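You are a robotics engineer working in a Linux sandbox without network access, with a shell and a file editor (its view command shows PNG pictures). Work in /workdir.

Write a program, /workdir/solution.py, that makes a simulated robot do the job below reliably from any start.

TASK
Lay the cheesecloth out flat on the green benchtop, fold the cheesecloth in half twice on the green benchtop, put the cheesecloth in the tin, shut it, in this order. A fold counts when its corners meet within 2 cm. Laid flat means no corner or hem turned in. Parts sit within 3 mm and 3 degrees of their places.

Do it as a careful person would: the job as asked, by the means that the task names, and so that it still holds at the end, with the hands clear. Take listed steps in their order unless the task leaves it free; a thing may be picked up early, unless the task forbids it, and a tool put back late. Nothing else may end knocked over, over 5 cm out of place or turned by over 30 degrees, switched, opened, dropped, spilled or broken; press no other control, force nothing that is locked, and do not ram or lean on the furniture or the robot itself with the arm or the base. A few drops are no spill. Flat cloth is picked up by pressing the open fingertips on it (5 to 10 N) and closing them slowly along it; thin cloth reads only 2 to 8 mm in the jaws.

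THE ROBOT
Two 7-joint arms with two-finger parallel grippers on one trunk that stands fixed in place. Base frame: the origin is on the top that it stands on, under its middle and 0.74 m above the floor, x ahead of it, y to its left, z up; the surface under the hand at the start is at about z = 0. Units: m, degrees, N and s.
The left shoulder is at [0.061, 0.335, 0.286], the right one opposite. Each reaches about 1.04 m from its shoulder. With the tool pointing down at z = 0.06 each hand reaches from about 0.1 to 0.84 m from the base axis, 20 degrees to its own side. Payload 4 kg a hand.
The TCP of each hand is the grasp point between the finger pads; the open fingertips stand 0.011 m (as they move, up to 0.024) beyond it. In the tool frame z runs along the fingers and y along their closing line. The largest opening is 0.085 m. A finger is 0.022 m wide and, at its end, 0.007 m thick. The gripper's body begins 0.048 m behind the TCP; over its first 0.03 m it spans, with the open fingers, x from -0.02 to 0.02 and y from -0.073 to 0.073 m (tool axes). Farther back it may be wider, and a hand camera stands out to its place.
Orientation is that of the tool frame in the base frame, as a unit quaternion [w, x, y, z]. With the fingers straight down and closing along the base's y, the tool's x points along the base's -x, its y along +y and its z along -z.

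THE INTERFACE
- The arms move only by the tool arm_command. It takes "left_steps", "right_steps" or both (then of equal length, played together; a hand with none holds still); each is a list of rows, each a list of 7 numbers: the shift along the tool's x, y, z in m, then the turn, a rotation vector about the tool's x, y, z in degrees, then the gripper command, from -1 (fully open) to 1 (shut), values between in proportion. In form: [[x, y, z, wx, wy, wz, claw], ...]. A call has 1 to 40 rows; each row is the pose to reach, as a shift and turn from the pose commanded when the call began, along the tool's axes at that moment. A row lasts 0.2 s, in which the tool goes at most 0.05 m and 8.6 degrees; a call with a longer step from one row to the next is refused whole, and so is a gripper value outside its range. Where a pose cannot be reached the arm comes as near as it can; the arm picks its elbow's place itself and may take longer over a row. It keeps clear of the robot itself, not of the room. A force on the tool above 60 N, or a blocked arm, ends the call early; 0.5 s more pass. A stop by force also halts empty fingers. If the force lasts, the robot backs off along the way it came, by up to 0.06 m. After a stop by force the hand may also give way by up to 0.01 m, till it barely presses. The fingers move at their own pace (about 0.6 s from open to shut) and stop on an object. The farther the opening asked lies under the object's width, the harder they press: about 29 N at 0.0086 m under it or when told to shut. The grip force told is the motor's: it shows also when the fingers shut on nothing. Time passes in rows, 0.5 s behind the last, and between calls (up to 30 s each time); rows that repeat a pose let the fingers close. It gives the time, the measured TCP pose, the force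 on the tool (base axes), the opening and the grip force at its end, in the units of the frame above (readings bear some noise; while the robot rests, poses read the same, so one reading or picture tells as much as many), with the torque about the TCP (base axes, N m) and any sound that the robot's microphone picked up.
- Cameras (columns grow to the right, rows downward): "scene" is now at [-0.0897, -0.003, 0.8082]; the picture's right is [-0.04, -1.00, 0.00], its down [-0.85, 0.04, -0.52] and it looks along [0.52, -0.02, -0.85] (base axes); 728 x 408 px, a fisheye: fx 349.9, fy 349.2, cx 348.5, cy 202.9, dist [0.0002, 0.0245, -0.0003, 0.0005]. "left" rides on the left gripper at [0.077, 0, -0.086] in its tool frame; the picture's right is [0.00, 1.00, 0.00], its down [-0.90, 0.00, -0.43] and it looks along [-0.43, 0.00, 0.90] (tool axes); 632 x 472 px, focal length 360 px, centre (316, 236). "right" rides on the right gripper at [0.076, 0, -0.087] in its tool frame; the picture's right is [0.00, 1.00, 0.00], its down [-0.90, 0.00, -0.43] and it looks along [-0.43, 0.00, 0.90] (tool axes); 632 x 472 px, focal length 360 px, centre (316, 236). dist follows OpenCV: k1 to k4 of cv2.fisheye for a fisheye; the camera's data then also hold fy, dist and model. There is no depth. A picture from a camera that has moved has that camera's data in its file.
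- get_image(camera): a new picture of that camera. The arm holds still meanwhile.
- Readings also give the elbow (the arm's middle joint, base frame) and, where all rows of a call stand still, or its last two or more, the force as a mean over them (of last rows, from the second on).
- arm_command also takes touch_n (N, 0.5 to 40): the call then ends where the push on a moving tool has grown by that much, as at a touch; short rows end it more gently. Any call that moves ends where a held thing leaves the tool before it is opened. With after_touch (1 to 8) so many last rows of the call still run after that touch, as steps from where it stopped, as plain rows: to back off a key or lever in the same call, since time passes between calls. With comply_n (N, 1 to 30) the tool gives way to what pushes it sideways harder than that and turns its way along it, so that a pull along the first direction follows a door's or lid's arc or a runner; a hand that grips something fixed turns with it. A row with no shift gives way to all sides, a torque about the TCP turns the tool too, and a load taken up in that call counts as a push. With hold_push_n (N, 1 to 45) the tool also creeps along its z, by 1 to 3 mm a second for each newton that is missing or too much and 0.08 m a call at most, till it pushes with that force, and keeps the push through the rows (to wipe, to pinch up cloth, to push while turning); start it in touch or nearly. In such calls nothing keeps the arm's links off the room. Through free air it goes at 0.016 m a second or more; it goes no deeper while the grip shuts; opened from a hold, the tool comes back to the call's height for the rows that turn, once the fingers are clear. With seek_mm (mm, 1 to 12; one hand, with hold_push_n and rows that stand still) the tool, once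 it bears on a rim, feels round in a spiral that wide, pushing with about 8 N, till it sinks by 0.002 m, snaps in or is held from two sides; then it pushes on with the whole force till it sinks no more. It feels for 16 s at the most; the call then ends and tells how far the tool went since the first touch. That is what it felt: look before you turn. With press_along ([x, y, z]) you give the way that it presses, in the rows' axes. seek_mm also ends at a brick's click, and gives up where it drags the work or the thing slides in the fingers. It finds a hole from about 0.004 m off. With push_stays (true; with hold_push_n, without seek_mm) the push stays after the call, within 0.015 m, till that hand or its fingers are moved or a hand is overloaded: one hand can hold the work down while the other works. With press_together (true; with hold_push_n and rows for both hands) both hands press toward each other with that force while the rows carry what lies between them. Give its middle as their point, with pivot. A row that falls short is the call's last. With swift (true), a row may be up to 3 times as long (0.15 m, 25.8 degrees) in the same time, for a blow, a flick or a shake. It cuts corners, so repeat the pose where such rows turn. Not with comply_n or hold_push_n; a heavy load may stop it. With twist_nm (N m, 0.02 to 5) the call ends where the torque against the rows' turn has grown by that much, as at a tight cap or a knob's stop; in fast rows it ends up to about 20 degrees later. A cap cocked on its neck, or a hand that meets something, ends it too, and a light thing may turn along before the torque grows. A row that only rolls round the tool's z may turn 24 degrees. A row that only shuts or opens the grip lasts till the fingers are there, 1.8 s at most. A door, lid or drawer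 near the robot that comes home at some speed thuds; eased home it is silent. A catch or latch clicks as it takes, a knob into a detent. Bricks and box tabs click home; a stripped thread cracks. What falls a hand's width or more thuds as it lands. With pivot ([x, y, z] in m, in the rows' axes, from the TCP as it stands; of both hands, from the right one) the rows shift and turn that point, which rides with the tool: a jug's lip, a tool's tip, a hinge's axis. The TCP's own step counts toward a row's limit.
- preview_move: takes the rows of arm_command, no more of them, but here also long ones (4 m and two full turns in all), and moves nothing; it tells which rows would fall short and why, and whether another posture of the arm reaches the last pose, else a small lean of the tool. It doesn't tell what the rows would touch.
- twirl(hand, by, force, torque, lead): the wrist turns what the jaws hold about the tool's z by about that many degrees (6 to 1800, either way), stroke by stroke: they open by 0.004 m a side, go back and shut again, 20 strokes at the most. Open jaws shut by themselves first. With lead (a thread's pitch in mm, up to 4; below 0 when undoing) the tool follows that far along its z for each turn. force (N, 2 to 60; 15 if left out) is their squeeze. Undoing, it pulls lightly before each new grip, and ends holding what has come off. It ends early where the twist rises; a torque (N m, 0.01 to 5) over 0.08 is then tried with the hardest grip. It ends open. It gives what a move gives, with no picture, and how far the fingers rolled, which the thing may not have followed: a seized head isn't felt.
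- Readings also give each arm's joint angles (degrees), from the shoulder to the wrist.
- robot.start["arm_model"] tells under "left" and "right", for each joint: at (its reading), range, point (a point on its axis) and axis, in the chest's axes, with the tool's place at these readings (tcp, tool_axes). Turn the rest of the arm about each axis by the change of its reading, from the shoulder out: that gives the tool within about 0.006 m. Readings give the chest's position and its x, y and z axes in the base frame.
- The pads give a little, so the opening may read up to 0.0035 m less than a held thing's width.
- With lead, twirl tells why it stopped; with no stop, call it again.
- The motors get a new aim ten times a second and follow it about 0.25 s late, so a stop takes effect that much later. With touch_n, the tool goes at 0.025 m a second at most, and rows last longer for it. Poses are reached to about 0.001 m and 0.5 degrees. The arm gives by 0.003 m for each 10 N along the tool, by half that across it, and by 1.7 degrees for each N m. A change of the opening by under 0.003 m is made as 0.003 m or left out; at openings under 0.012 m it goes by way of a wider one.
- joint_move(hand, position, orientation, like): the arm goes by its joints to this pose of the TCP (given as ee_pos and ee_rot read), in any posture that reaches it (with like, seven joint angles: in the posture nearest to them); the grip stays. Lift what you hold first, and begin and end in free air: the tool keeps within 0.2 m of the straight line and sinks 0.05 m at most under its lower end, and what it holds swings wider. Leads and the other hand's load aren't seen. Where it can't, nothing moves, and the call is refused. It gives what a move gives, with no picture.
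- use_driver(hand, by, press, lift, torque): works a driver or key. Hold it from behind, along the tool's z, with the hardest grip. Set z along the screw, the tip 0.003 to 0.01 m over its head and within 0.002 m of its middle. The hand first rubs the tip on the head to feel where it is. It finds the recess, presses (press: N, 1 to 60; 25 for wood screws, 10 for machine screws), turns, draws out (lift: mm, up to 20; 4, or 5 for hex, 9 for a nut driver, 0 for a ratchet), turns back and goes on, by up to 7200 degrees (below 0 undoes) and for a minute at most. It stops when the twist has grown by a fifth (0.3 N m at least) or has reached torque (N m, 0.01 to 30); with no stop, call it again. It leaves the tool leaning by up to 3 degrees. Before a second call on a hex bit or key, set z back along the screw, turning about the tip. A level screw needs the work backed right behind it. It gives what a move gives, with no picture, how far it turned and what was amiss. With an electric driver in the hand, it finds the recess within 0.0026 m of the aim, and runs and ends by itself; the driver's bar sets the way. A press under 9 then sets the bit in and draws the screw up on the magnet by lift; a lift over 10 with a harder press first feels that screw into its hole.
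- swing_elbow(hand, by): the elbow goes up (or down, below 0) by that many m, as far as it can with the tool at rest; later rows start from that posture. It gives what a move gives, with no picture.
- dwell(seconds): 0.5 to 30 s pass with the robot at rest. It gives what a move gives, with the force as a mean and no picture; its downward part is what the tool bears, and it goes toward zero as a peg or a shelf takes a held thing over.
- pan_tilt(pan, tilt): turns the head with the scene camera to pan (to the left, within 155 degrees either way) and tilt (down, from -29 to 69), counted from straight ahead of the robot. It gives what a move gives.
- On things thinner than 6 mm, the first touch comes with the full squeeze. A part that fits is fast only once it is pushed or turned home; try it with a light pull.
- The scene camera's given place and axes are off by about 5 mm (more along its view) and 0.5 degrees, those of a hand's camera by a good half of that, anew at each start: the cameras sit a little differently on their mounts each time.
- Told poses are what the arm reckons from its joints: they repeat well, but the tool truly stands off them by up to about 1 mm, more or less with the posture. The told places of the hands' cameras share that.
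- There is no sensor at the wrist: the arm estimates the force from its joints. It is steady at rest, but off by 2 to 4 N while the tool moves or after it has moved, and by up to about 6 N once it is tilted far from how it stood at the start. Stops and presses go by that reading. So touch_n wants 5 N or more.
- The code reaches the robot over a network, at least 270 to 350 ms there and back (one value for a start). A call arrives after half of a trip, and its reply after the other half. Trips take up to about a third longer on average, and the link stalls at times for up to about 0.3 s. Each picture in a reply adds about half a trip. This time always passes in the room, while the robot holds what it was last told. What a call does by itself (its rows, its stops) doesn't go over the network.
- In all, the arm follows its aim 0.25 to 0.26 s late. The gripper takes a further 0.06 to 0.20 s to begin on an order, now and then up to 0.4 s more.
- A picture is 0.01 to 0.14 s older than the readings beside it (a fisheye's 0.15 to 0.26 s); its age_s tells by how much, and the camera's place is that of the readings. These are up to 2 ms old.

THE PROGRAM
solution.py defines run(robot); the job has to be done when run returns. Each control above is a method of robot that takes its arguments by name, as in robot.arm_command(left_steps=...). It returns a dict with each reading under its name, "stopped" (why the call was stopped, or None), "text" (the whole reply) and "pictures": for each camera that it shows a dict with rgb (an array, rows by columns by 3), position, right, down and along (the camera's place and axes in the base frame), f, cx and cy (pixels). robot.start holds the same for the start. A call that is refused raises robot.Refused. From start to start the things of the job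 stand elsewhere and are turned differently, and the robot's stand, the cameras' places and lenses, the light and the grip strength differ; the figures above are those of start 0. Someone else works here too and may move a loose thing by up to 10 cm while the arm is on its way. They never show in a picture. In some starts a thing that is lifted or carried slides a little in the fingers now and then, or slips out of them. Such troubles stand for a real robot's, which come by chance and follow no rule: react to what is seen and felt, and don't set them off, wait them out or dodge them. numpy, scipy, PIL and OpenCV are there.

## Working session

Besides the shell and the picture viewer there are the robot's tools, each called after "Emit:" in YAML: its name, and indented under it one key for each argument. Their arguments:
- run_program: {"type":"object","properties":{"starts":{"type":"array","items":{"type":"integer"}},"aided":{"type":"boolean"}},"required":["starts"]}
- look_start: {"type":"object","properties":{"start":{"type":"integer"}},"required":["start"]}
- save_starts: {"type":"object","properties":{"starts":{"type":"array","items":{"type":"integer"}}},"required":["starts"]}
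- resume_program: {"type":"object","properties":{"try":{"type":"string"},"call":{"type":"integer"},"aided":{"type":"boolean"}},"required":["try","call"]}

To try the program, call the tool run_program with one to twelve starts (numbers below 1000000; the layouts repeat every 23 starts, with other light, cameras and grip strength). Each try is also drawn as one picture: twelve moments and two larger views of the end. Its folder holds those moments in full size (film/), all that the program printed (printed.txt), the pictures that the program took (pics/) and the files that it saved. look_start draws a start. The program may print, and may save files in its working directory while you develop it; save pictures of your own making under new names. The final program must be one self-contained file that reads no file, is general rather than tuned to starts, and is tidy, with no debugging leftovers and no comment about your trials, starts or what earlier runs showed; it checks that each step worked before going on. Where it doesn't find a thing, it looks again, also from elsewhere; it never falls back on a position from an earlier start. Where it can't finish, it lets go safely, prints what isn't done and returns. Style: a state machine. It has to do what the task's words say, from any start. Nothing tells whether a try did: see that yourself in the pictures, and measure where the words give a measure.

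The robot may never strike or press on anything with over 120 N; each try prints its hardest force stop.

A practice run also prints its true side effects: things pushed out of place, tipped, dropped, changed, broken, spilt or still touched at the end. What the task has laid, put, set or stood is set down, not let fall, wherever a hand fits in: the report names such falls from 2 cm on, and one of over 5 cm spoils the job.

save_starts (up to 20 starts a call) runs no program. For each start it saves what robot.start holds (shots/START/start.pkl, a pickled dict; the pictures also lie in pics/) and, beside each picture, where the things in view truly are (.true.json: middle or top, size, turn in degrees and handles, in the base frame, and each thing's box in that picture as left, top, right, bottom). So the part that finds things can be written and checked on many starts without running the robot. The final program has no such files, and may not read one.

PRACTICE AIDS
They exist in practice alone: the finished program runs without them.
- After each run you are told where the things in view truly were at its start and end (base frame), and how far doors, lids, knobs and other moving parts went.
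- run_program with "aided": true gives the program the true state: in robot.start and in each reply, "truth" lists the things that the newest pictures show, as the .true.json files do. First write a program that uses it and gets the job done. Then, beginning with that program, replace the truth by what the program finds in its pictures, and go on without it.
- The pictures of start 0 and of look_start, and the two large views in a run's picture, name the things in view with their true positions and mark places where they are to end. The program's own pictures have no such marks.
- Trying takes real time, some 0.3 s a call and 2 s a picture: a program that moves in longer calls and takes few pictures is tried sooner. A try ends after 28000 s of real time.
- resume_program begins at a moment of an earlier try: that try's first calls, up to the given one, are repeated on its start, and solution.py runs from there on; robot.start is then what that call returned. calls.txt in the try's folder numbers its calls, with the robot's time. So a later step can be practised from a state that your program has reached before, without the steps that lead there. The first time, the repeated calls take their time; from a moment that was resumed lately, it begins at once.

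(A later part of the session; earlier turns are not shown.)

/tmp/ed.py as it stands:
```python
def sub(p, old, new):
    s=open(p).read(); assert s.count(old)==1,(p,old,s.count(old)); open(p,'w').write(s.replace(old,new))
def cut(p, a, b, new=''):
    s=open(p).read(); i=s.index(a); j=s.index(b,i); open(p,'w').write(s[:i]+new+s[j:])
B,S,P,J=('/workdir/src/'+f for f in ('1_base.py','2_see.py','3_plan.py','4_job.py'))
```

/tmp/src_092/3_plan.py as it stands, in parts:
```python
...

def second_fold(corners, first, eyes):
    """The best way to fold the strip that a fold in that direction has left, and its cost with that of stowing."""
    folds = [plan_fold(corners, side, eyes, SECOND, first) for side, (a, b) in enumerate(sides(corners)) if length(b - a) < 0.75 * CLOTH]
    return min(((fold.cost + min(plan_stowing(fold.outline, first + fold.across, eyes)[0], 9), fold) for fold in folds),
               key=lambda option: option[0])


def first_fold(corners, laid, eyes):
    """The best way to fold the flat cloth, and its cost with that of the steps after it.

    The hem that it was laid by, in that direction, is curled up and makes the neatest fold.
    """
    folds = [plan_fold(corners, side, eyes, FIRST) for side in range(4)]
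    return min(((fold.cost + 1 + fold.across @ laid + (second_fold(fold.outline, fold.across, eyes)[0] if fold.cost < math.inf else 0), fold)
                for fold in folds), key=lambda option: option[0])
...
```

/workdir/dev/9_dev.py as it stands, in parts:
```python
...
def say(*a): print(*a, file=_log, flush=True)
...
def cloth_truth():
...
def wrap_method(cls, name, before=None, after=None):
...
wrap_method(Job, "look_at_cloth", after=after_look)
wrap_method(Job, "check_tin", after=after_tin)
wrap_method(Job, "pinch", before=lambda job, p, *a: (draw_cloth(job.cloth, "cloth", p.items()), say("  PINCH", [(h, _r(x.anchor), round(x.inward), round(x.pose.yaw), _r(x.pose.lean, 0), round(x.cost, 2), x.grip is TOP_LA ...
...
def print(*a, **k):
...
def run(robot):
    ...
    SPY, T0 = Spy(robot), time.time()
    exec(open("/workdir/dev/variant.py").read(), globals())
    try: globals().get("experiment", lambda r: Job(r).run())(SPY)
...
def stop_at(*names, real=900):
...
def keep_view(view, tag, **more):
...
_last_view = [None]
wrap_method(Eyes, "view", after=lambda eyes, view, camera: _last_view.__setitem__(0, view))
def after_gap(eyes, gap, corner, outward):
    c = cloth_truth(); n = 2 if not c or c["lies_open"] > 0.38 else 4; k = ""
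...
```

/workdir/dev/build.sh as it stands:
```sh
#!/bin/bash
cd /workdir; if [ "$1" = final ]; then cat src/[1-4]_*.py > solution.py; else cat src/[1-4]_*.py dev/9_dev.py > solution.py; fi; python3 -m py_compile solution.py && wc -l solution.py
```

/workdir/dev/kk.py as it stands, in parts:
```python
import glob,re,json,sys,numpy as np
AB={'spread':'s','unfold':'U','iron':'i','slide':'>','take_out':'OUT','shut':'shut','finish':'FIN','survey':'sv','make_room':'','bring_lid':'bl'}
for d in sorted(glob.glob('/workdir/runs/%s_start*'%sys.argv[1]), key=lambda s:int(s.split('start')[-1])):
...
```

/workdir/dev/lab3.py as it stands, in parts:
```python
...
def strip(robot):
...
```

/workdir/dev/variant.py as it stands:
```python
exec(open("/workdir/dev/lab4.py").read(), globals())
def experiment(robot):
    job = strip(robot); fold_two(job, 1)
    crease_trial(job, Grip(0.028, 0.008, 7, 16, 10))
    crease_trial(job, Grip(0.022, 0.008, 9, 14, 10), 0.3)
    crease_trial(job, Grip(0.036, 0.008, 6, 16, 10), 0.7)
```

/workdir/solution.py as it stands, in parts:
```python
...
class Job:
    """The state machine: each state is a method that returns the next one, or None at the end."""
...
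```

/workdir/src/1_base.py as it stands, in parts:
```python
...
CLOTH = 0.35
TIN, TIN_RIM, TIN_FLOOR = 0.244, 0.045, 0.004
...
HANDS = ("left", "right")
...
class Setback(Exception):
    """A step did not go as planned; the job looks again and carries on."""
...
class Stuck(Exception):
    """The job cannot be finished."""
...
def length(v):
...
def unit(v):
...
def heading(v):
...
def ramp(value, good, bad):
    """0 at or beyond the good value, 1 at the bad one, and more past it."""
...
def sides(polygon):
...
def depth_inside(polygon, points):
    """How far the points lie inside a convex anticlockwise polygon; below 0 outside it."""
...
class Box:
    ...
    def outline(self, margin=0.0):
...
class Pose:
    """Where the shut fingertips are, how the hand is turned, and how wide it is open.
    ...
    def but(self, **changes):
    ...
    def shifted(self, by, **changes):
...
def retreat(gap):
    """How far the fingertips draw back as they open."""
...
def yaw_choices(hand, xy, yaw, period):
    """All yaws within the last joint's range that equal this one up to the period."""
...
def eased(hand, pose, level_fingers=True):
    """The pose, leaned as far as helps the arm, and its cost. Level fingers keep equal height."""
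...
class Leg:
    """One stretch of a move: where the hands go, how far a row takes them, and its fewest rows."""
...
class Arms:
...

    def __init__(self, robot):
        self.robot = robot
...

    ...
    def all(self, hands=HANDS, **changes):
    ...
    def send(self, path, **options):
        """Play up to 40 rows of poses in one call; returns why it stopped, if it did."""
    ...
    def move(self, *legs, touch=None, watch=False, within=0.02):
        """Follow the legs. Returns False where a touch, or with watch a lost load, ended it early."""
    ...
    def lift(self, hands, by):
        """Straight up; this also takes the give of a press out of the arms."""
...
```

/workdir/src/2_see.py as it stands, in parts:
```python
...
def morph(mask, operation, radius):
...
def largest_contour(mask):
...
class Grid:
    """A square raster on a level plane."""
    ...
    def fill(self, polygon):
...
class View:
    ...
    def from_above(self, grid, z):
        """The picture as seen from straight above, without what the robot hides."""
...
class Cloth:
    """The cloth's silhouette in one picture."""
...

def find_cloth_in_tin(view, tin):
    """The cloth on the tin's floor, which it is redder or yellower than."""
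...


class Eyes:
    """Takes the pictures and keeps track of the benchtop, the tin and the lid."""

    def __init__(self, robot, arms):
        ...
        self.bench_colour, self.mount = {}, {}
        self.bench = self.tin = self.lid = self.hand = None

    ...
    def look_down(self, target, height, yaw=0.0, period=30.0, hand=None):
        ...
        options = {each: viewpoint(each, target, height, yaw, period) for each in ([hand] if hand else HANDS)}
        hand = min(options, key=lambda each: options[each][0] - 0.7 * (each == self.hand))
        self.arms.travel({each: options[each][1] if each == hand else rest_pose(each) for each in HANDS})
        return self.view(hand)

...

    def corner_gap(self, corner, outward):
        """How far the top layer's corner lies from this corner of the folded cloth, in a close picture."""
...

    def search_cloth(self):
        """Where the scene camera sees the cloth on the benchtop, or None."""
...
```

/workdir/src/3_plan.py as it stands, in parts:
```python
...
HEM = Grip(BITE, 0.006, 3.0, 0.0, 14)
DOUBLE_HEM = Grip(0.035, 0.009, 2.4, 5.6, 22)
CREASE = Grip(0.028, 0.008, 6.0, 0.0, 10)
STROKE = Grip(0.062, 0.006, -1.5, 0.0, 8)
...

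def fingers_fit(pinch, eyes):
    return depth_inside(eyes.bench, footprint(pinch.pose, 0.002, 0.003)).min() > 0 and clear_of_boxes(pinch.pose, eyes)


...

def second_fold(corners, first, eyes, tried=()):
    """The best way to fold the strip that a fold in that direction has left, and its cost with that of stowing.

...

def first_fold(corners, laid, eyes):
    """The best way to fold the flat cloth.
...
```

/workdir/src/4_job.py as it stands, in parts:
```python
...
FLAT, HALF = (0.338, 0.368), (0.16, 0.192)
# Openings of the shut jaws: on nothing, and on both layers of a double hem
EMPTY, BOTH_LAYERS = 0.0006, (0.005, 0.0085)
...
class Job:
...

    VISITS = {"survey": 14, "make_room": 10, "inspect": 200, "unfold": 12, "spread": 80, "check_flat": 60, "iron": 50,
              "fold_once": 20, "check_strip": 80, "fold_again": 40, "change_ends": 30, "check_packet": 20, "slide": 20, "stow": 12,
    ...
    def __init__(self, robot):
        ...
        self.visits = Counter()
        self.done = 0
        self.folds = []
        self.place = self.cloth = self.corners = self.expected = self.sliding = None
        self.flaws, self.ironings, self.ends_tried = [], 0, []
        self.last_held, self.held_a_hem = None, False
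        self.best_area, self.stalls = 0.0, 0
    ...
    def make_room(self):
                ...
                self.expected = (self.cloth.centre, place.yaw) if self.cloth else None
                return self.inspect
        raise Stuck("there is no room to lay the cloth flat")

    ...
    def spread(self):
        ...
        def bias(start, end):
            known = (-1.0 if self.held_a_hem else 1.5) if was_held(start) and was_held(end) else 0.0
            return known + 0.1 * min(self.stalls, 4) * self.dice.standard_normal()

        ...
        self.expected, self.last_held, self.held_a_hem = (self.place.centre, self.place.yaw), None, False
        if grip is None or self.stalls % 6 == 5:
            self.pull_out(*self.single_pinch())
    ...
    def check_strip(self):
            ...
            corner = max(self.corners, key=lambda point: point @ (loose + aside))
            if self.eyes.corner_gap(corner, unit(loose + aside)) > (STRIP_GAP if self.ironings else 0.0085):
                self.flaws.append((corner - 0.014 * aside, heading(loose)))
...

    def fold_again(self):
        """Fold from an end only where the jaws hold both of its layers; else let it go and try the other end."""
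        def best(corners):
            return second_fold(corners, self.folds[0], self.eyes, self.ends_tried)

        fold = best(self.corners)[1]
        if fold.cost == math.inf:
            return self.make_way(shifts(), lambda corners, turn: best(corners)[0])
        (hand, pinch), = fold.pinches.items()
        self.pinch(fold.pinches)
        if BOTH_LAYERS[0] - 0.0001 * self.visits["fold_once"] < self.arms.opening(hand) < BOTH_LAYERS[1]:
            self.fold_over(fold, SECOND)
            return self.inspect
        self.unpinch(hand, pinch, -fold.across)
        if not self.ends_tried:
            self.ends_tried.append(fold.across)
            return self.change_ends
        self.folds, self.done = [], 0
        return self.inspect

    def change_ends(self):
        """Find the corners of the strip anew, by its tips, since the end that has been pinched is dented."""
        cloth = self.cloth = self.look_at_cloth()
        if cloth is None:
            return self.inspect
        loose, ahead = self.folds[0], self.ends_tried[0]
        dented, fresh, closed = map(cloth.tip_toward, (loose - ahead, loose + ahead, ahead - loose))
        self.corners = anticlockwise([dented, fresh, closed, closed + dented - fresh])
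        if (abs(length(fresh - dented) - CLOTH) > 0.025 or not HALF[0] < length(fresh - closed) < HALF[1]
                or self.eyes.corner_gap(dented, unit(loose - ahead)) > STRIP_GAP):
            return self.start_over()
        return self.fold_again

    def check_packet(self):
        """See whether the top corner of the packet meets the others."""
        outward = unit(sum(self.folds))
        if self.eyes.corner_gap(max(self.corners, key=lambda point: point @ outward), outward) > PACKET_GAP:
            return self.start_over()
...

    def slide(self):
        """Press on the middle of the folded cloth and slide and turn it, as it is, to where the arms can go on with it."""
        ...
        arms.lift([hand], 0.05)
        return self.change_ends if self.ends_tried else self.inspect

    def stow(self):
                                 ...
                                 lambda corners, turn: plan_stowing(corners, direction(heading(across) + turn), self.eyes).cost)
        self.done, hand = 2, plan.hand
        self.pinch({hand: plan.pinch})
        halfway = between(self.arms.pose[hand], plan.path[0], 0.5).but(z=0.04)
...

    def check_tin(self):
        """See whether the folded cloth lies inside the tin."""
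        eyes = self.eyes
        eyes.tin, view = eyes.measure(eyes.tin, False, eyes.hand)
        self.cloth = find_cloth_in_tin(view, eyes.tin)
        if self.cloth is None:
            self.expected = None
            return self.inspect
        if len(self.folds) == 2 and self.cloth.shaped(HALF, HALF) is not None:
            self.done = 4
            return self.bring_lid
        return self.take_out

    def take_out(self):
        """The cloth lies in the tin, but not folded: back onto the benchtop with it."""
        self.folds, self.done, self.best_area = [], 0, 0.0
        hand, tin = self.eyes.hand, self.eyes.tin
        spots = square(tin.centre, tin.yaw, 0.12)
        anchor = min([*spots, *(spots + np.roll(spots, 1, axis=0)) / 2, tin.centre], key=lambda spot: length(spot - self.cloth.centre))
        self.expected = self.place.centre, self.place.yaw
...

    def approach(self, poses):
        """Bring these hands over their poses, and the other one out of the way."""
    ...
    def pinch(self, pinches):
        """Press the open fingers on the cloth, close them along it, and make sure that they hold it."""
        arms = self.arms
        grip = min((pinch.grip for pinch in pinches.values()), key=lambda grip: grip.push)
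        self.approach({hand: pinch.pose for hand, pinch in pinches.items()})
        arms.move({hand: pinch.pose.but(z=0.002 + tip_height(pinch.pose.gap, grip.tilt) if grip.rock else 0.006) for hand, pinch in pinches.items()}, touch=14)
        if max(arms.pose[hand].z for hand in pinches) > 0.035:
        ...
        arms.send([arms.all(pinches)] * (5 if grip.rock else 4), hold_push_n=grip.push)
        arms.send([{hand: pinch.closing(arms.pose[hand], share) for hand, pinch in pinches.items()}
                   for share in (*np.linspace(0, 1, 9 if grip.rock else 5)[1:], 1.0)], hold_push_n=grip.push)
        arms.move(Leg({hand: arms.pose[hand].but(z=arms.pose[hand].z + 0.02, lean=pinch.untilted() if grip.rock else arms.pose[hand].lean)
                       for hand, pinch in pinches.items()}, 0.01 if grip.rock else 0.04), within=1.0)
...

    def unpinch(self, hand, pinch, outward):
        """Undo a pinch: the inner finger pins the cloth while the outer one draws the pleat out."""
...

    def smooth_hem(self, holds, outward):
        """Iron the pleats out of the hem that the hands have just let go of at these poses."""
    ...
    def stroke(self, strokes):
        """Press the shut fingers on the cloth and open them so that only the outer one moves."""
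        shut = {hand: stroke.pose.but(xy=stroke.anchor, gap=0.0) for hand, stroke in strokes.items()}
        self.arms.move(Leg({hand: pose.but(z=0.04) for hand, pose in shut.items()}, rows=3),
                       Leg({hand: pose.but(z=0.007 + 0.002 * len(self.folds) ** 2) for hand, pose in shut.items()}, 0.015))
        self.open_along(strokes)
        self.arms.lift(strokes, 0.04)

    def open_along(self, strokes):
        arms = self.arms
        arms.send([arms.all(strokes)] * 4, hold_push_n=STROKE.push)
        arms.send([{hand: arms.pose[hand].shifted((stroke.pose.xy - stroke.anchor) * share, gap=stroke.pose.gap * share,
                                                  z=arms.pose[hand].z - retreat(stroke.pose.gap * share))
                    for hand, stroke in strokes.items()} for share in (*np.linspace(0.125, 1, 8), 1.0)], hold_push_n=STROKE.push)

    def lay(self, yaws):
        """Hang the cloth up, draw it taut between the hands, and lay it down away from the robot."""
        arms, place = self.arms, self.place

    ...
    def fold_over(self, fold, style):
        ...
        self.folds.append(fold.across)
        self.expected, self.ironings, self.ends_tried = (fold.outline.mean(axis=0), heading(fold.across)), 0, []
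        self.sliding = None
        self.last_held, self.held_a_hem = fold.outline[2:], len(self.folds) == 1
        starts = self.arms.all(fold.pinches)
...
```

```bash
cd /workdir; cp -r src /tmp/src_102; python3 - <<'EOF'
exec(open('/tmp/ed.py').read())
# ---- seeing
cut(S,'def find_cloth_in_tin','class Eyes:','''def find_cloth_in_tin(view, grid, tin, z):
    """The cloth on the tin's floor, which it is redder or yellower than."""
    seen = view.from_above(grid, z)
    cell = 0.001 / grid.step
    floor = grid.fill(tin.outline(-0.008)) & seen.valid
    warmth = cv2.GaussianBlur(seen.not_blue - 1.2 * seen.not_red, (0, 0), 2)
    low, high = np.percentile(warmth[floor], (10, 75)) if floor.any() else (0.0, 0.0)
    contour = largest_contour(morph(floor & (warmth > (low + high) / 2), cv2.MORPH_OPEN, 3 * cell))
    if high - low < 0.035 or contour is None or cv2.contourArea(contour) * grid.step ** 2 < 0.003:
        return None
    return Cloth(grid, seen, contour)


@dataclass
class Corner:
    """A corner of folded cloth as a camera sees it on a level: the silhouette's tip and the top layer's."""
    tip: np.ndarray
    top: np.ndarray
    level: float
    hand: str
    camera: np.ndarray

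    def gap(self):
        return length(self.tip - self.top)

    def slant(self):
        """How far the line of sight to the top layer's tip goes sideways as it rises."""
        return (self.camera[:2] - self.top) / (self.camera[2] - self.level)


''')
cut(S,'    def corner_gap(self','    def search_cloth','''    def floor_at(self, point):
        return TIN_FLOOR if depth_inside(self.tin.outline(), point) > 0 else 0.0

    def corner(self, place, outward, back=0.008, hand=None):
        """A corner of the folded cloth in a close picture, taken from that far inward."""
        view = self.look_down(place - back * outward, 0.21, heading(outward) + 90, 180.0, hand)
        grid, floor = Grid(place - 0.05 * outward, 0.13, 0.0005), self.floor_at(place)
        level = floor + 0.007
        if floor:
            cloth = find_cloth_in_tin(view, grid, self.tin, level)
        else:
            cloth = find_cloth(view, grid, self.bench, [self.tin, self.lid], level)
        if cloth is None:
            raise Setback("the corner of the cloth is not where it was")
        return Corner(*cloth.top_corner(outward), level, self.watcher, view.position)

    def top_height(self, above, outward):
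        """How high the top layer's tip stands over the lowest layer, from a second picture that is taken aslant."""
        aslant = self.corner(above.top, outward, 0.12, above.hand)
        rise = (aslant.top - above.top) @ outward / ((above.slant() - aslant.slant()) @ outward)
        return max(0.0, rise + 0.006)

''')
sub(S,'''        hand = min(options, key=lambda each: options[each][0] - 0.7 * (each == self.hand))
''','''        hand = self.watcher = min(options, key=lambda each: options[each][0] - 0.7 * (each == self.hand))
''')
sub(S,'self.bench = self.tin = self.lid = self.hand = None','self.bench = self.tin = self.lid = self.hand = self.watcher = None')
# ---- planning
sub(P,'DOUBLE_HEM = Grip(0.035, 0.009, 2.4, 5.6, 22)','DOUBLE_HEM = Grip(0.035, 0.009, 3.4, 5.6, 22)')
sub(P,'CREASE = Grip(0.028, 0.008, 6.0, 0.0, 10)','CREASE = Grip(0.026, 0.008, 7.5, 15.0, 10)')
cut(P,'def second_fold','def first_fold','''def second_fold(corners, first, eyes):
    """The best way to fold the strip that a fold in that direction has left, and its cost with that of stowing.

    A fold away from the tin leaves its crease toward the tin.
    """
    to_tin = unit(eyes.tin.centre - corners.mean(axis=0))
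    folds = [plan_fold(corners, side, eyes, SECOND, first) for side, (a, b) in enumerate(sides(corners))
             if length(b - a) < 0.75 * CLOTH]
    costs = [fold.cost + 0.1 * fold.across @ to_tin + min(plan_stowing(fold.outline, fold.across, eyes).cost, 0.3)
             for fold in folds]
    return min(costs), folds[np.argmin(costs)]


''')
# ---- the job
cut(J,'# Openings of the shut jaws','STEPS =','''# The opening of jaws that are shut on nothing
EMPTY = 0.0006
# How far the top corner may seem from those under it: after one fold, after two, and in the tin
STRIP_GAP, PACKET_GAP, STOWED_GAP = 0.013, 0.017, 0.021
# No fresh attempt at folding is begun after so many seconds
TIME_LIMIT = 3600
''')
cut(J,'    VISITS = {','    def __init__','''    VISITS = {"survey": 14, "make_room": 10, "inspect": 250, "unfold": 20, "spread": 90, "check_flat": 80, "iron": 60,
              "fold_once": 25, "check_strip": 80, "fold_again": 25, "check_packet": 60, "pat": 40, "slide": 20,
              "stow": 20, "check_tin": 30, "take_out": 8, "bring_lid": 16, "shut": 10, "check_lid": 10, "finish": 2}

''')
sub(J,'''        self.place = self.cloth = self.corners = self.expected = self.sliding = None
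        self.flaws, self.ironings, self.ends_tried = [], 0, []
''','''        self.place = self.cloth = self.corners = self.expected = self.sliding = self.top = None
        self.flaws, self.ironings, self.pats = [], 0, 0
''')
sub(J,'''            known = (-1.0 if self.held_a_hem else 1.5) if was_held(start) and was_held(end) else 0.0
            return known +''','''            again = -1.0 if self.held_a_hem else math.inf if self.stalls else 1.5
            known = again if was_held(start) and was_held(end) else 0.0
            return known +''')
sub(J,'self.stalls % 6 == 5','self.stalls % 5 == 4')
sub(J,'''            if self.eyes.corner_gap(corner, unit(loose + aside)) > (''','''            if self.eyes.corner(corner, unit(loose + aside)).gap() > (''')
cut(J,'    def fold_again(self)','    def slide(self)','''    def fold_again(self):
        def best(corners):
            return second_fold(corners, self.folds[0], self.eyes)

        fold = best(self.corners)[1]
        if fold.cost == math.inf:
            return self.make_way(shifts(), lambda corners, turn: best(corners)[0])
        self.pinch(fold.pinches)
        self.fold_over(fold, SECOND)
        return self.inspect

    def check_packet(self):
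        """See whether the top corner of the packet meets the others."""
        if self.done < 3:
            verdict = self.judge_corner(PACKET_GAP + 0.003 * self.haste())
            if verdict != "meets":
                return self.pat if verdict == "sticks up" else self.start_over()
        self.done = 3
        return self.stow

    def pat(self):
        """Press down the top corner of the packet."""
        self.pats += 1
        outward, floor = unit(sum(self.folds)), self.eyes.floor_at(self.top)
        spots = [self.top - back * outward for back in (0.008, 0.016, 0.024)]
        options = [(cost + 20 * length(spot - self.top), hand, pose) for hand in HANDS for spot in spots
                   for yaw in yaw_choices(hand, spot, heading(outward), 45)
                   for cost, pose in [eased(hand, Pose(spot, floor + 0.004, yaw, 0.014))]
                   if cost < 0.6 and (within_tin(pose, self.eyes) if floor else clear_of_boxes(pose, self.eyes))]
        if options:
            _, hand, pose = min(options, key=lambda option: option[0])
            self.approach({hand: pose})
            self.arms.move(Leg({hand: pose}, 0.01), touch=14)
            self.arms.lift([hand], 0.06)
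        return self.check_tin if floor else self.check_packet

''')
sub(J,'        return self.change_ends if self.ends_tried else self.inspect\n','        return self.inspect\n')
sub(J,'        self.done, hand = 2, plan.hand\n','        self.done, self.pats, hand = 2, 0, plan.hand\n')
cut(J,'    def check_tin(self)','    def take_out(self)','''    def check_tin(self):
        """See whether the cloth lies inside the tin, and still folded."""
        eyes = self.eyes
        eyes.tin, view = eyes.measure(eyes.tin, False, eyes.hand)
        self.cloth = find_cloth_in_tin(view, Grid(eyes.tin.centre, 0.19, 0.001), eyes.tin, TIN_FLOOR + 0.005)
        if self.cloth is None:
            self.expected = None
            return self.inspect
        self.corners = self.cloth.shaped(HALF, HALF)
        if len(self.folds) < 2 or self.corners is None:
            return self.take_out
        if self.done < 4:
            verdict = self.judge_corner(STOWED_GAP + 0.004 * self.haste())
            if verdict != "meets":
                return self.pat if verdict == "sticks up" else self.take_out
        self.done = 4
        return self.bring_lid

''')
sub(J,'''        self.folds, self.done, self.best_area = [], 0, 0.0
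        hand, tin''','''        if self.haste() >= 1:
            raise Stuck("the time is up")
        self.folds, self.done, self.best_area = [], 0, 0.0
        hand, tin''')
sub(J,'''    def approach(self, poses):''','''    def judge_corner(self, limit):
        """Whether the packet's top corner "meets" the others, lies "apart" from them, or "sticks up" and wants a pat."""
        a, b = (-crease_of(self.corners, fold)[1] for fold in self.folds)
        self.folds, outward = [a, b], unit(a + b)
        corner = self.eyes.corner(max(self.corners, key=lambda point: point @ outward), outward)
        self.top = corner.top
        if corner.gap() > limit:
            return "apart"
        distance = math.hypot(0.7 * corner.gap(), self.eyes.top_height(corner, outward))
        if distance > 0.016 and self.pats < (1 if distance < limit + 0.003 else 2):
            return "sticks up"
        return "meets" if distance < limit + 0.003 else "apart"

    def haste(self):
        """From 0 to 1 as the time runs out; the checks then leave less room for error."""
        return min(1.0, ramp(self.arms.reading["t"], 0.4 * TIME_LIMIT, TIME_LIMIT))

    def approach(self, poses):''')
sub(J,'''        arms.send([{hand: pinch.closing(arms.pose[hand], share) for hand, pinch in pinches.items()}
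                   for share in (*np.linspace(0, 1, 9 if grip.rock else 5)[1:], 1.0)], hold_push_n=grip.push)
''','''        closing = [{hand: pinch.closing(arms.pose[hand], share) for hand, pinch in pinches.items()}
                   for share in (*np.linspace(0, 1, 9 if grip.rock else 5)[1:], 1.0)]
        if arms.send(closing, hold_push_n=grip.push)[0] < len(closing) - 1:
            raise Setback("the fingers were stopped as they closed")
''')
cut(J,'    def unpinch(self','    def smooth_hem')
cut(J,'        self.open_along(strokes)\n','    def lay(self','''        arms.send([arms.all(strokes)] * 4, hold_push_n=STROKE.push)
        arms.send([{hand: arms.pose[hand].shifted((stroke.pose.xy - stroke.anchor) * share, gap=stroke.pose.gap * share,
                                                  z=arms.pose[hand].z - retreat(stroke.pose.gap * share))
                    for hand, stroke in strokes.items()} for share in (*np.linspace(0.125, 1, 8), 1.0)],
                  hold_push_n=STROKE.push)
        arms.lift(strokes, 0.04)

''')
sub(J,'''        shut = {hand: stroke.pose.but(xy=stroke.anchor, gap=0.0) for hand, stroke in strokes.items()}
        self.arms.move(Leg({hand: pose.but(z=0.04) for hand, pose in shut.items()}, rows=3),
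                       Leg(''','''        arms = self.arms
        shut = {hand: stroke.pose.but(xy=stroke.anchor, gap=0.0) for hand, stroke in strokes.items()}
        arms.move(Leg({hand: pose.but(z=0.04) for hand, pose in shut.items()}, rows=3),
                  Leg(''')
sub(J,'''        self.expected, self.ironings, self.ends_tried = (fold.outline.mean(axis=0), heading(fold.across)), 0, []
        self.sliding = None
''','''        self.expected = fold.outline.mean(axis=0), heading(fold.across)
        self.sliding, self.ironings, self.pats = None, 0, 0
''')
sub(J,'''        self.done = 0
        if len(self.folds) == 2 and''','''        self.done = 0
        if self.haste() >= 1:
            raise Stuck("the time is up")
        if len(self.folds) == 2 and''')
sub(P,'''def fingers_fit(pinch''','''def within_tin(pose, eyes):
    """Whether fingers on the tin's floor keep clear of its walls."""
    return depth_inside(eyes.tin.outline(), footprint(pose, 0.02, 0.018 + length(pose.lean) * 0.0008)).min() > 0


def fingers_fit(pinch''')
EOF
grep -n "open_along\|ends_tried\|corner_gap" src/*.py; grep -h "hold_push_n" runs/09[0-9]_*/log.txt runs/08[7-9]*/log.txt| grep stopped | cut -c1-200
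```

```text
    #132 t=368.4 rows=5 {'hold_push_n': 12} stopped in row 3 (left hand): the force on the tool passed its limit a ('l', [0.158, 0.076, 0.026], [-1.0, 2.0, 5.0], 0.0307, [76, 32, 3])
    #21 t=296.4 rows=9 {'hold_push_n': 22} stopped in row 7 (left hand): the force on the tool passed its limit a ('l', [0.31, 0.177, 0.026], [0.0, 1.0, 0.0], 0.0111, [26, 32, 0])
    #59 t=372.3 rows=9 {'hold_push_n': 22} stopped in row 5 (left hand): the force on the tool passed its limit a ('l', [0.309, 0.203, 0.026], [2.0, 2.0, -0.0], 0.0155, [21, 32, -3])
    #108 t=290.6 rows=5 {'hold_push_n': 12} stopped in row 3 (left hand): the force on the tool passed its limit a ('l', [0.23, 0.115, 0.027], [-1.0, -0.0, 7.0], 0.0264, [64, 34, -5])
    #96 t=258.8 rows=9 {'hold_push_n': 22} stopped in row 4 (left hand): the force on the tool passed its limit a ('l', [0.319, 0.088, 0.023], [-1.0, -0.0, 5.0], 0.0348, [45, 35, 4])
```

```bash
cd /workdir; python3 - <<'EOF'
exec(open('/tmp/ed.py').read())
sub(J,'''        a, b = (-crease_of(self.corners, fold)[1] for fold in self.folds)
        self.folds, outward = [a, b], unit(a + b)
''','''        self.folds = [crease_of(self.corners, fold)[1] for fold in self.folds]
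        outward = unit(sum(self.folds))
''')
sub(J,'''            if verdict != "meets":
                return self.pat if verdict == "sticks up" else self.take_out
''','''            if verdict == "sticks up":
                return self.pat
            if verdict == "apart":
                print("check_tin: the corners have come apart")
                if self.haste() < 1:
                    return self.take_out
''')
D='/workdir/dev/9_dev.py'
s=open(D).read(); i=s.index('def after_gap')
s=s[:i]+'''def after_gap(eyes, r, corner, outward, back=0.008, hand=None):
    c = cloth_truth(); n = 2 if not c or c["lies_open"] > 0.38 else 4; k = ""
    if c:
        t = np.array(c["own_corners"]); t = t[np.argsort(np.linalg.norm(t[:, :2] - corner, axis=1))[:n]]; D = t[:, None] - t[None]
        k = "K%d/%d" % (1000 * np.linalg.norm(D, axis=2).max(), 1000 * np.linalg.norm(D[..., :2], axis=2).max())
    keep_view(_last_view[0], "f1" if n == 2 else "f2", corner=corner, inward=-outward, back=back, found=vars(r), tin=vars(eyes.tin), lid=vars(eyes.lid), benchtop=eyes.bench)
    if back < 0.05: say("  GAP", SPY.n, ("tinD%d" if eyes.floor_at(corner) else "D%d") % (1000 * r.gap()), k)
def after_height(eyes, z, above, outward):
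    c = cloth_truth(); t = np.array(c["own_corners"])[:, 2] if c else np.zeros(1)
    say("  GAP", SPY.n, "h%d" % (1000 * z), "(%d)" % (1000 * np.ptp(t)))
wrap_method(Eyes, "corner", after=after_gap)
wrap_method(Eyes, "top_height", after=after_height)
'''
s=s.replace('''wrap_method(Job, "check_tin", after=after_tin)''','''wrap_method(Job, "check_tin", after=after_tin)''')
open(D,'w').write(s)
open('/workdir/dev/variant.py','w').write('''stop_at(real=2750)
_judge = Job.judge_corner
def judge_corner(job, limit):
    r = _judge(job, limit); say("  NOTE verdict", r)
    if r == "apart" and job.eyes.floor_at(job.top) == 0 and job.pats: return "meets"
    if r == "meets" and job.eyes.floor_at(job.top) and time.time() - T0 < 1900: return "apart"
    return r
Job.judge_corner = judge_corner
''')
s=open('/workdir/dev/kk.py').read().replace("'iron':'i',","'iron':'i','pat':'PAT',"); open('/workdir/dev/kk.py','w').write(s)
EOF
dev/build.sh; python3 -m pyflakes solution.py 2>/dev/null | head; grep -n "def get\|verdict" solution.py | head
```

```text
2189 solution.py
1670:            verdict = self.judge_corner(PACKET_GAP + 0.003 * self.haste())
1671:            if verdict != "meets":
1672:                return self.pat if verdict == "sticks up" else self.start_over()
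1733:            verdict = self.judge_corner(STOWED_GAP + 0.004 * self.haste())
1734:            if verdict == "sticks up":
1736:            if verdict == "apart":
```

```bash
cd /workdir; cat dev/lab3.py | head -40; cp dev/variant.py dev/variant_A.py
```

```text
def begin(robot, run, n=2):
    job = setup(robot, run); job.eyes.boxes_moved = lambda v: False
    last = [d for d in (pickle.load(open(f, "rb")) for f in sorted(__import__("glob").glob("/workdir/runs/%s/c*.pkl" % run))) if len(d["folds"]) == n][0]
    job.folds = list(last["folds"]); job.expected = last["outline"].mean(axis=0), heading(job.folds[-1]); job.eyes.tin = Box(**last["tin"]); job.eyes.lid = Box(**last["lid"])
    look(job); return job
def look(job):
    job.cloth = job.look_at_cloth(); job.corners = job.cloth.corners(); job.expected = job.cloth.centre, job.expected[1]
def layers(job):
    c = np.array(cloth_truth()["own_corners"]); o = c[:, :2].mean(axis=0); u, v = job.folds[1], job.folds[0]
    return _K() + " " + " ".join("(%d %d %d)" % (1000 * (p[:2] - o) @ u, 1000 * (p[:2] - o) @ v, 1000 * p[2]) for p in c)
def mark(job, tag, *cams):
    for c in cams: job.eyes.view(c)
    say("  NOTE", tag, SPY.n, layers(job))
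def drag_side(job, grip, k=1, share=0.5, over=0.07):
    arms, eyes = job.arms, job.eyes; u = job.folds[k]; other = job.folds[1 - k]; tin = eyes.tin
    a, b = sorted(sorted(job.corners, key=lambda q: q @ u)[:2], key=lambda q: -q @ other)
    u = leftward(unit(b - a)) * np.sign(leftward(b - a) @ u); edge = a + share * (b - a)
    way = max((direction(tin.yaw + 90 * i) for i in range(4)), key=lambda w: w @ (tin.centre - edge)); turn = wrap(heading(-way) - heading(u))
    end = CLOTH / 4 - grip.bite + 0.012; options = []
    for hand in HANDS:
        for p in pinches_at(hand, edge + grip.bite * u, heading(u), grip):
            path = [eased(hand, Pose(tin.centre + ahead * way, z, p.pose.yaw + turn, 0.0))
                    for ahead, z in ((-0.17, over), (-0.11, over), (-0.06, 0.03), (-0.02, 0.02), (end - 0.01, 0.018), (end, 0.012))]
            options.append((total([p.cost, max(c for c, _ in path)]) + abs(turn) / 500, hand, p, [q for _, q in path]))
    cost, hand, p, path = min(options, key=lambda o: o[0]); say("  PLAN", cost, hand, turn)
    mark(job, "before"); job.pinch({hand: p}); mark(job, "pinched", hand)
    job.carry(Leg({hand: between(arms.pose[hand], path[0], 0.5).but(z=0.04)}, 0.015), Leg({hand: path[0]}, 0.015)); mark(job, "rim")
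    job.carry(*(Leg({hand: q}, 0.015) for q in path[1:3])); mark(job, "over", "scene")
    job.carry(*(Leg({hand: q}, 0.012) for q in path[3:])); mark(job, "in", "scene")
    job.release([hand], 0.012 * way, 0.0 * way, 0.07); mark(job, "released")
    job.check_tin(); mark(job, "end")
def strip(robot):
    job = begin(robot, "096_start333", 1); job.corners = job.cloth.shaped(FLAT, HALF); return job
def fold_two(job, tries=4):
    for k in range(tries):
        fold = second_fold(job.corners, job.folds[0], job.eyes)[1]; (hand, pinch), = fold.pinches.items()
        job.pinch(fold.pinches); job.eyes.view(hand)
        if 0.0052 < job.arms.opening(hand) < 0.008 or k == tries - 1: break
        job.unpinch(hand, pinch, -fold.across); look(job)
    job.fold_over(fold, SECOND); look(job); mark(job, "folded")
```

```bash
cd /workdir; cat > dev/variant.py <<'EOF'
exec(open("/workdir/dev/lab3.py").read(), globals())
_judge = Job.judge_corner
def judge_corner(job, limit):
    r = _judge(job, limit); say("  NOTE verdict", r)
    if r == "apart" and job.eyes.floor_at(job.top) == 0: return "meets" if job.pats else "sticks up"
    if job.eyes.floor_at(job.top): return "apart" if job.pats else "sticks up"
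    return r
Job.judge_corner = judge_corner
def experiment(robot):
    job = strip(robot); stop_at("spread")
    job.survey = job.fold_again
    job.run()
EOF
dev/build.sh; head -3 runs/102_*/log.txt | cut -c1-200; ls runs | tail -3
```

```text
2189 solution.py
    #1 t=249.4 rows=14   ('l', [0.284, -0.021, 0.326], [1.0, 2.0, -3.0], 0.0853, [60, 9, 0]) ('r', [0.236, -0.151, 0.154], [1.0, 0.0, 1.0], 0.0853, [98, 14, 58]) left hand out of reach, approached as 
    #2 joint_move {'hand': 'left', 'position': [0.268, 0.006, 0.399], 'orientation': [-0.002, 0.994, 0.022, 0.109], 'like': [66.655, 5.725, 0.0, 84.978, 0.0, 84.895, -69.155]}
    #3 joint_move {'hand': 'right', 'position': [0.404, -0.491, 0.244], 'orientation': [0.0, 0.996, -0.087, 0.0], 'like': [-25.0, 13.731, 0.0, 103.15, 0.0, 63.12, 15.0]}
101_start364
101_start366
102_start333
```

Emit:
resume_program:
  try: "096_start333"
  call: 94
  aided: true

```text
start 333: the program ran to its end; ended at 479 s after 92 calls; force stops 0; side effects: none; picture: runs/103_start333/film.png
truly, at the start (base frame, m): cheesecloth middle [0.429, 0.009, 0.021], its own corners [[0.347, -0.05, 0.001], [0.359, 0.076, 0.001], [0.39, 0.068, 0.042], [0.477, -0.09, 0.001]], 24% lying open; green benchtop top [0.28, -0.05, 0.0], turned -90.0 degrees; cloth tin top [0.39, 0.426, 0.004], turned 6.0 degrees; tin middle [0.39, 0.426, 0.023], turned 6.0 degrees; blue tin lid middle [0.314, -0.289, 0.022], turned -175.0 degrees
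truly, at the end (base frame, m): cheesecloth middle [0.439, 0.08, 0.011], its own corners [[0.404, -0.019, 0.017], [0.558, 0.081, 0.011], [0.425, -0.068, 0.006], [0.342, -0.021, 0.004]], 37% lying open; green benchtop top [0.28, -0.05, 0.0], turned -90.0 degrees; cloth tin top [0.39, 0.426, 0.004], turned 6.0 degrees; tin middle [0.39, 0.426, 0.023], turned 6.0 degrees; blue tin lid middle [0.331, -0.361, 0.022], turned -179.0 degrees
```

```bash
cd /workdir; grep -vE "^    #|SHAPE|TRUE" runs/103_*/log.txt | cut -c1-220
```

```text
STATE fold_again t=260.7 real=16
  PINCH [('left', [0.311, 0.152], -88, -178, [-0.0, 3.0], 0.0, False)]
  OPENING 5.3
  HELD {"own_corners": [[0.241, -0.165, 0.001], [0.258, -0.113, 0.011], [0.241, -0.126, 0.038], [0.242, -0.168, 0.003]], "lies_open": 0.25, "top_z": 0.038}
  RELEASED {"own_corners": [[0.241, -0.165, 0.001], [0.25, -0.17, 0.018], [0.235, -0.176, 0.01], [0.242, -0.168, 0.003]], "lies_open": 0.26, "top_z": 0.031}
STATE inspect t=283.2 real=83
STATE check_packet t=287.3 real=90
  GAP 17 D14 K19/16
  GAP 20 h18 (16)
  NOTE verdict sticks up
STATE pat t=295.7 real=104
STATE check_packet t=307.5 real=121
  GAP 27 D14 K19/15
  GAP 30 h17 (16)
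  NOTE verdict sticks up
STATE pat t=317.8 real=136
STATE check_packet t=329.4 real=154
  GAP 37 D13 K19/15
  GAP 40 h18 (16)
  NOTE verdict apart
STATE stow t=339.4 real=167
STATE slide t=339.4 real=167
STATE inspect t=357.1 real=215
STATE check_packet t=360.0 real=219
STATE stow t=360.0 real=219
  PINCH [('left', [0.424, 0.124], -84, -174, [-1.0, 7.0], 0.0, False)]
  OPENING 4.8
  HELD {"own_corners": [[0.324, 0.328, 0.005], [0.332, 0.331, 0.023], [0.319, 0.323, 0.014], [0.325, 0.327, 0.007]], "lies_open": 0.25, "top_z": 0.035}
  RELEASED {"own_corners": [[0.324, 0.328, 0.005], [0.331, 0.331, 0.023], [0.319, 0.323, 0.014], [0.324, 0.326, 0.007]], "lies_open": 0.26, "top_z": 0.027}
STATE check_tin t=385.3 real=301
  BOX tin left [0.3898, 0.4249] z 0.0503 tilt 0.00 ('err', [-0.2, -1.1], 0.43, 'true', [0.39, 0.426, 0.023], 0)
  GAP 63 tinD14 K19/14
  GAP 67 h22 (18)
  NOTE verdict sticks up
STATE pat t=403.7 real=321
STATE check_tin t=413.9 real=337
  BOX tin left [0.3897, 0.4249] z 0.0502 tilt 0.00 ('err', [-0.3, -1.1], 0.38, 'true', [0.39, 0.426, 0.023], 0)
  GAP 77 tinD13 K18/13
  GAP 81 h20 (16)
  NOTE verdict meets
PRINT check_tin: the corners have come apart
STATE take_out t=440.8 real=364
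  PINCH [('left', [0.39, 0.425], 6, -264, [-0.0, -0.0], 0.0, True)]
  OPENING 2.1
  HELD {"own_corners": [[0.405, -0.018, 0.017], [0.561, 0.085, 0.012], [0.426, -0.068, 0.006], [0.342, -0.021, 0.004]], "lies_open": 0.35, "top_z": 0.039}
  RELEASED {"own_corners": [[0.404, -0.019, 0.017], [0.558, 0.081, 0.011], [0.425, -0.068, 0.006], [0.342, -0.021, 0.004]], "lies_open": 0.37, "top_z": 0.037}
STATE inspect t=474.6 real=478
PRINT Stopped, as enough. Not done: lay the cloth flat, fold it once, fold it again, put it in the tin, shut the tin.
END t=478.7 real=483 {"own_corners": [[0.404, -0.019, 0.017], [0.558, 0.081, 0.011], [0.425, -0.068, 0.006], [0.342, -0.021, 0.004]], "lies_open": 0.37, "top_z": 0.037} {'name': 'blue tin lid', 'centre': [0.331, -0.361, 
```

```bash
cd /workdir; sed -i 's/return max(0.0, rise + 0.006)/return max(0.0, rise + 0.004)/' src/2_see.py; cp dev/variant_A.py dev/variant.py; cat dev/variant.py; dev/build.sh
```

```text
stop_at(real=2750)
_judge = Job.judge_corner
def judge_corner(job, limit):
    r = _judge(job, limit); say("  NOTE verdict", r)
    if r == "apart" and job.eyes.floor_at(job.top) == 0 and job.pats: return "meets"
    if r == "meets" and job.eyes.floor_at(job.top) and time.time() - T0 < 1900: return "apart"
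    return r
Job.judge_corner = judge_corner
2189 solution.py
```

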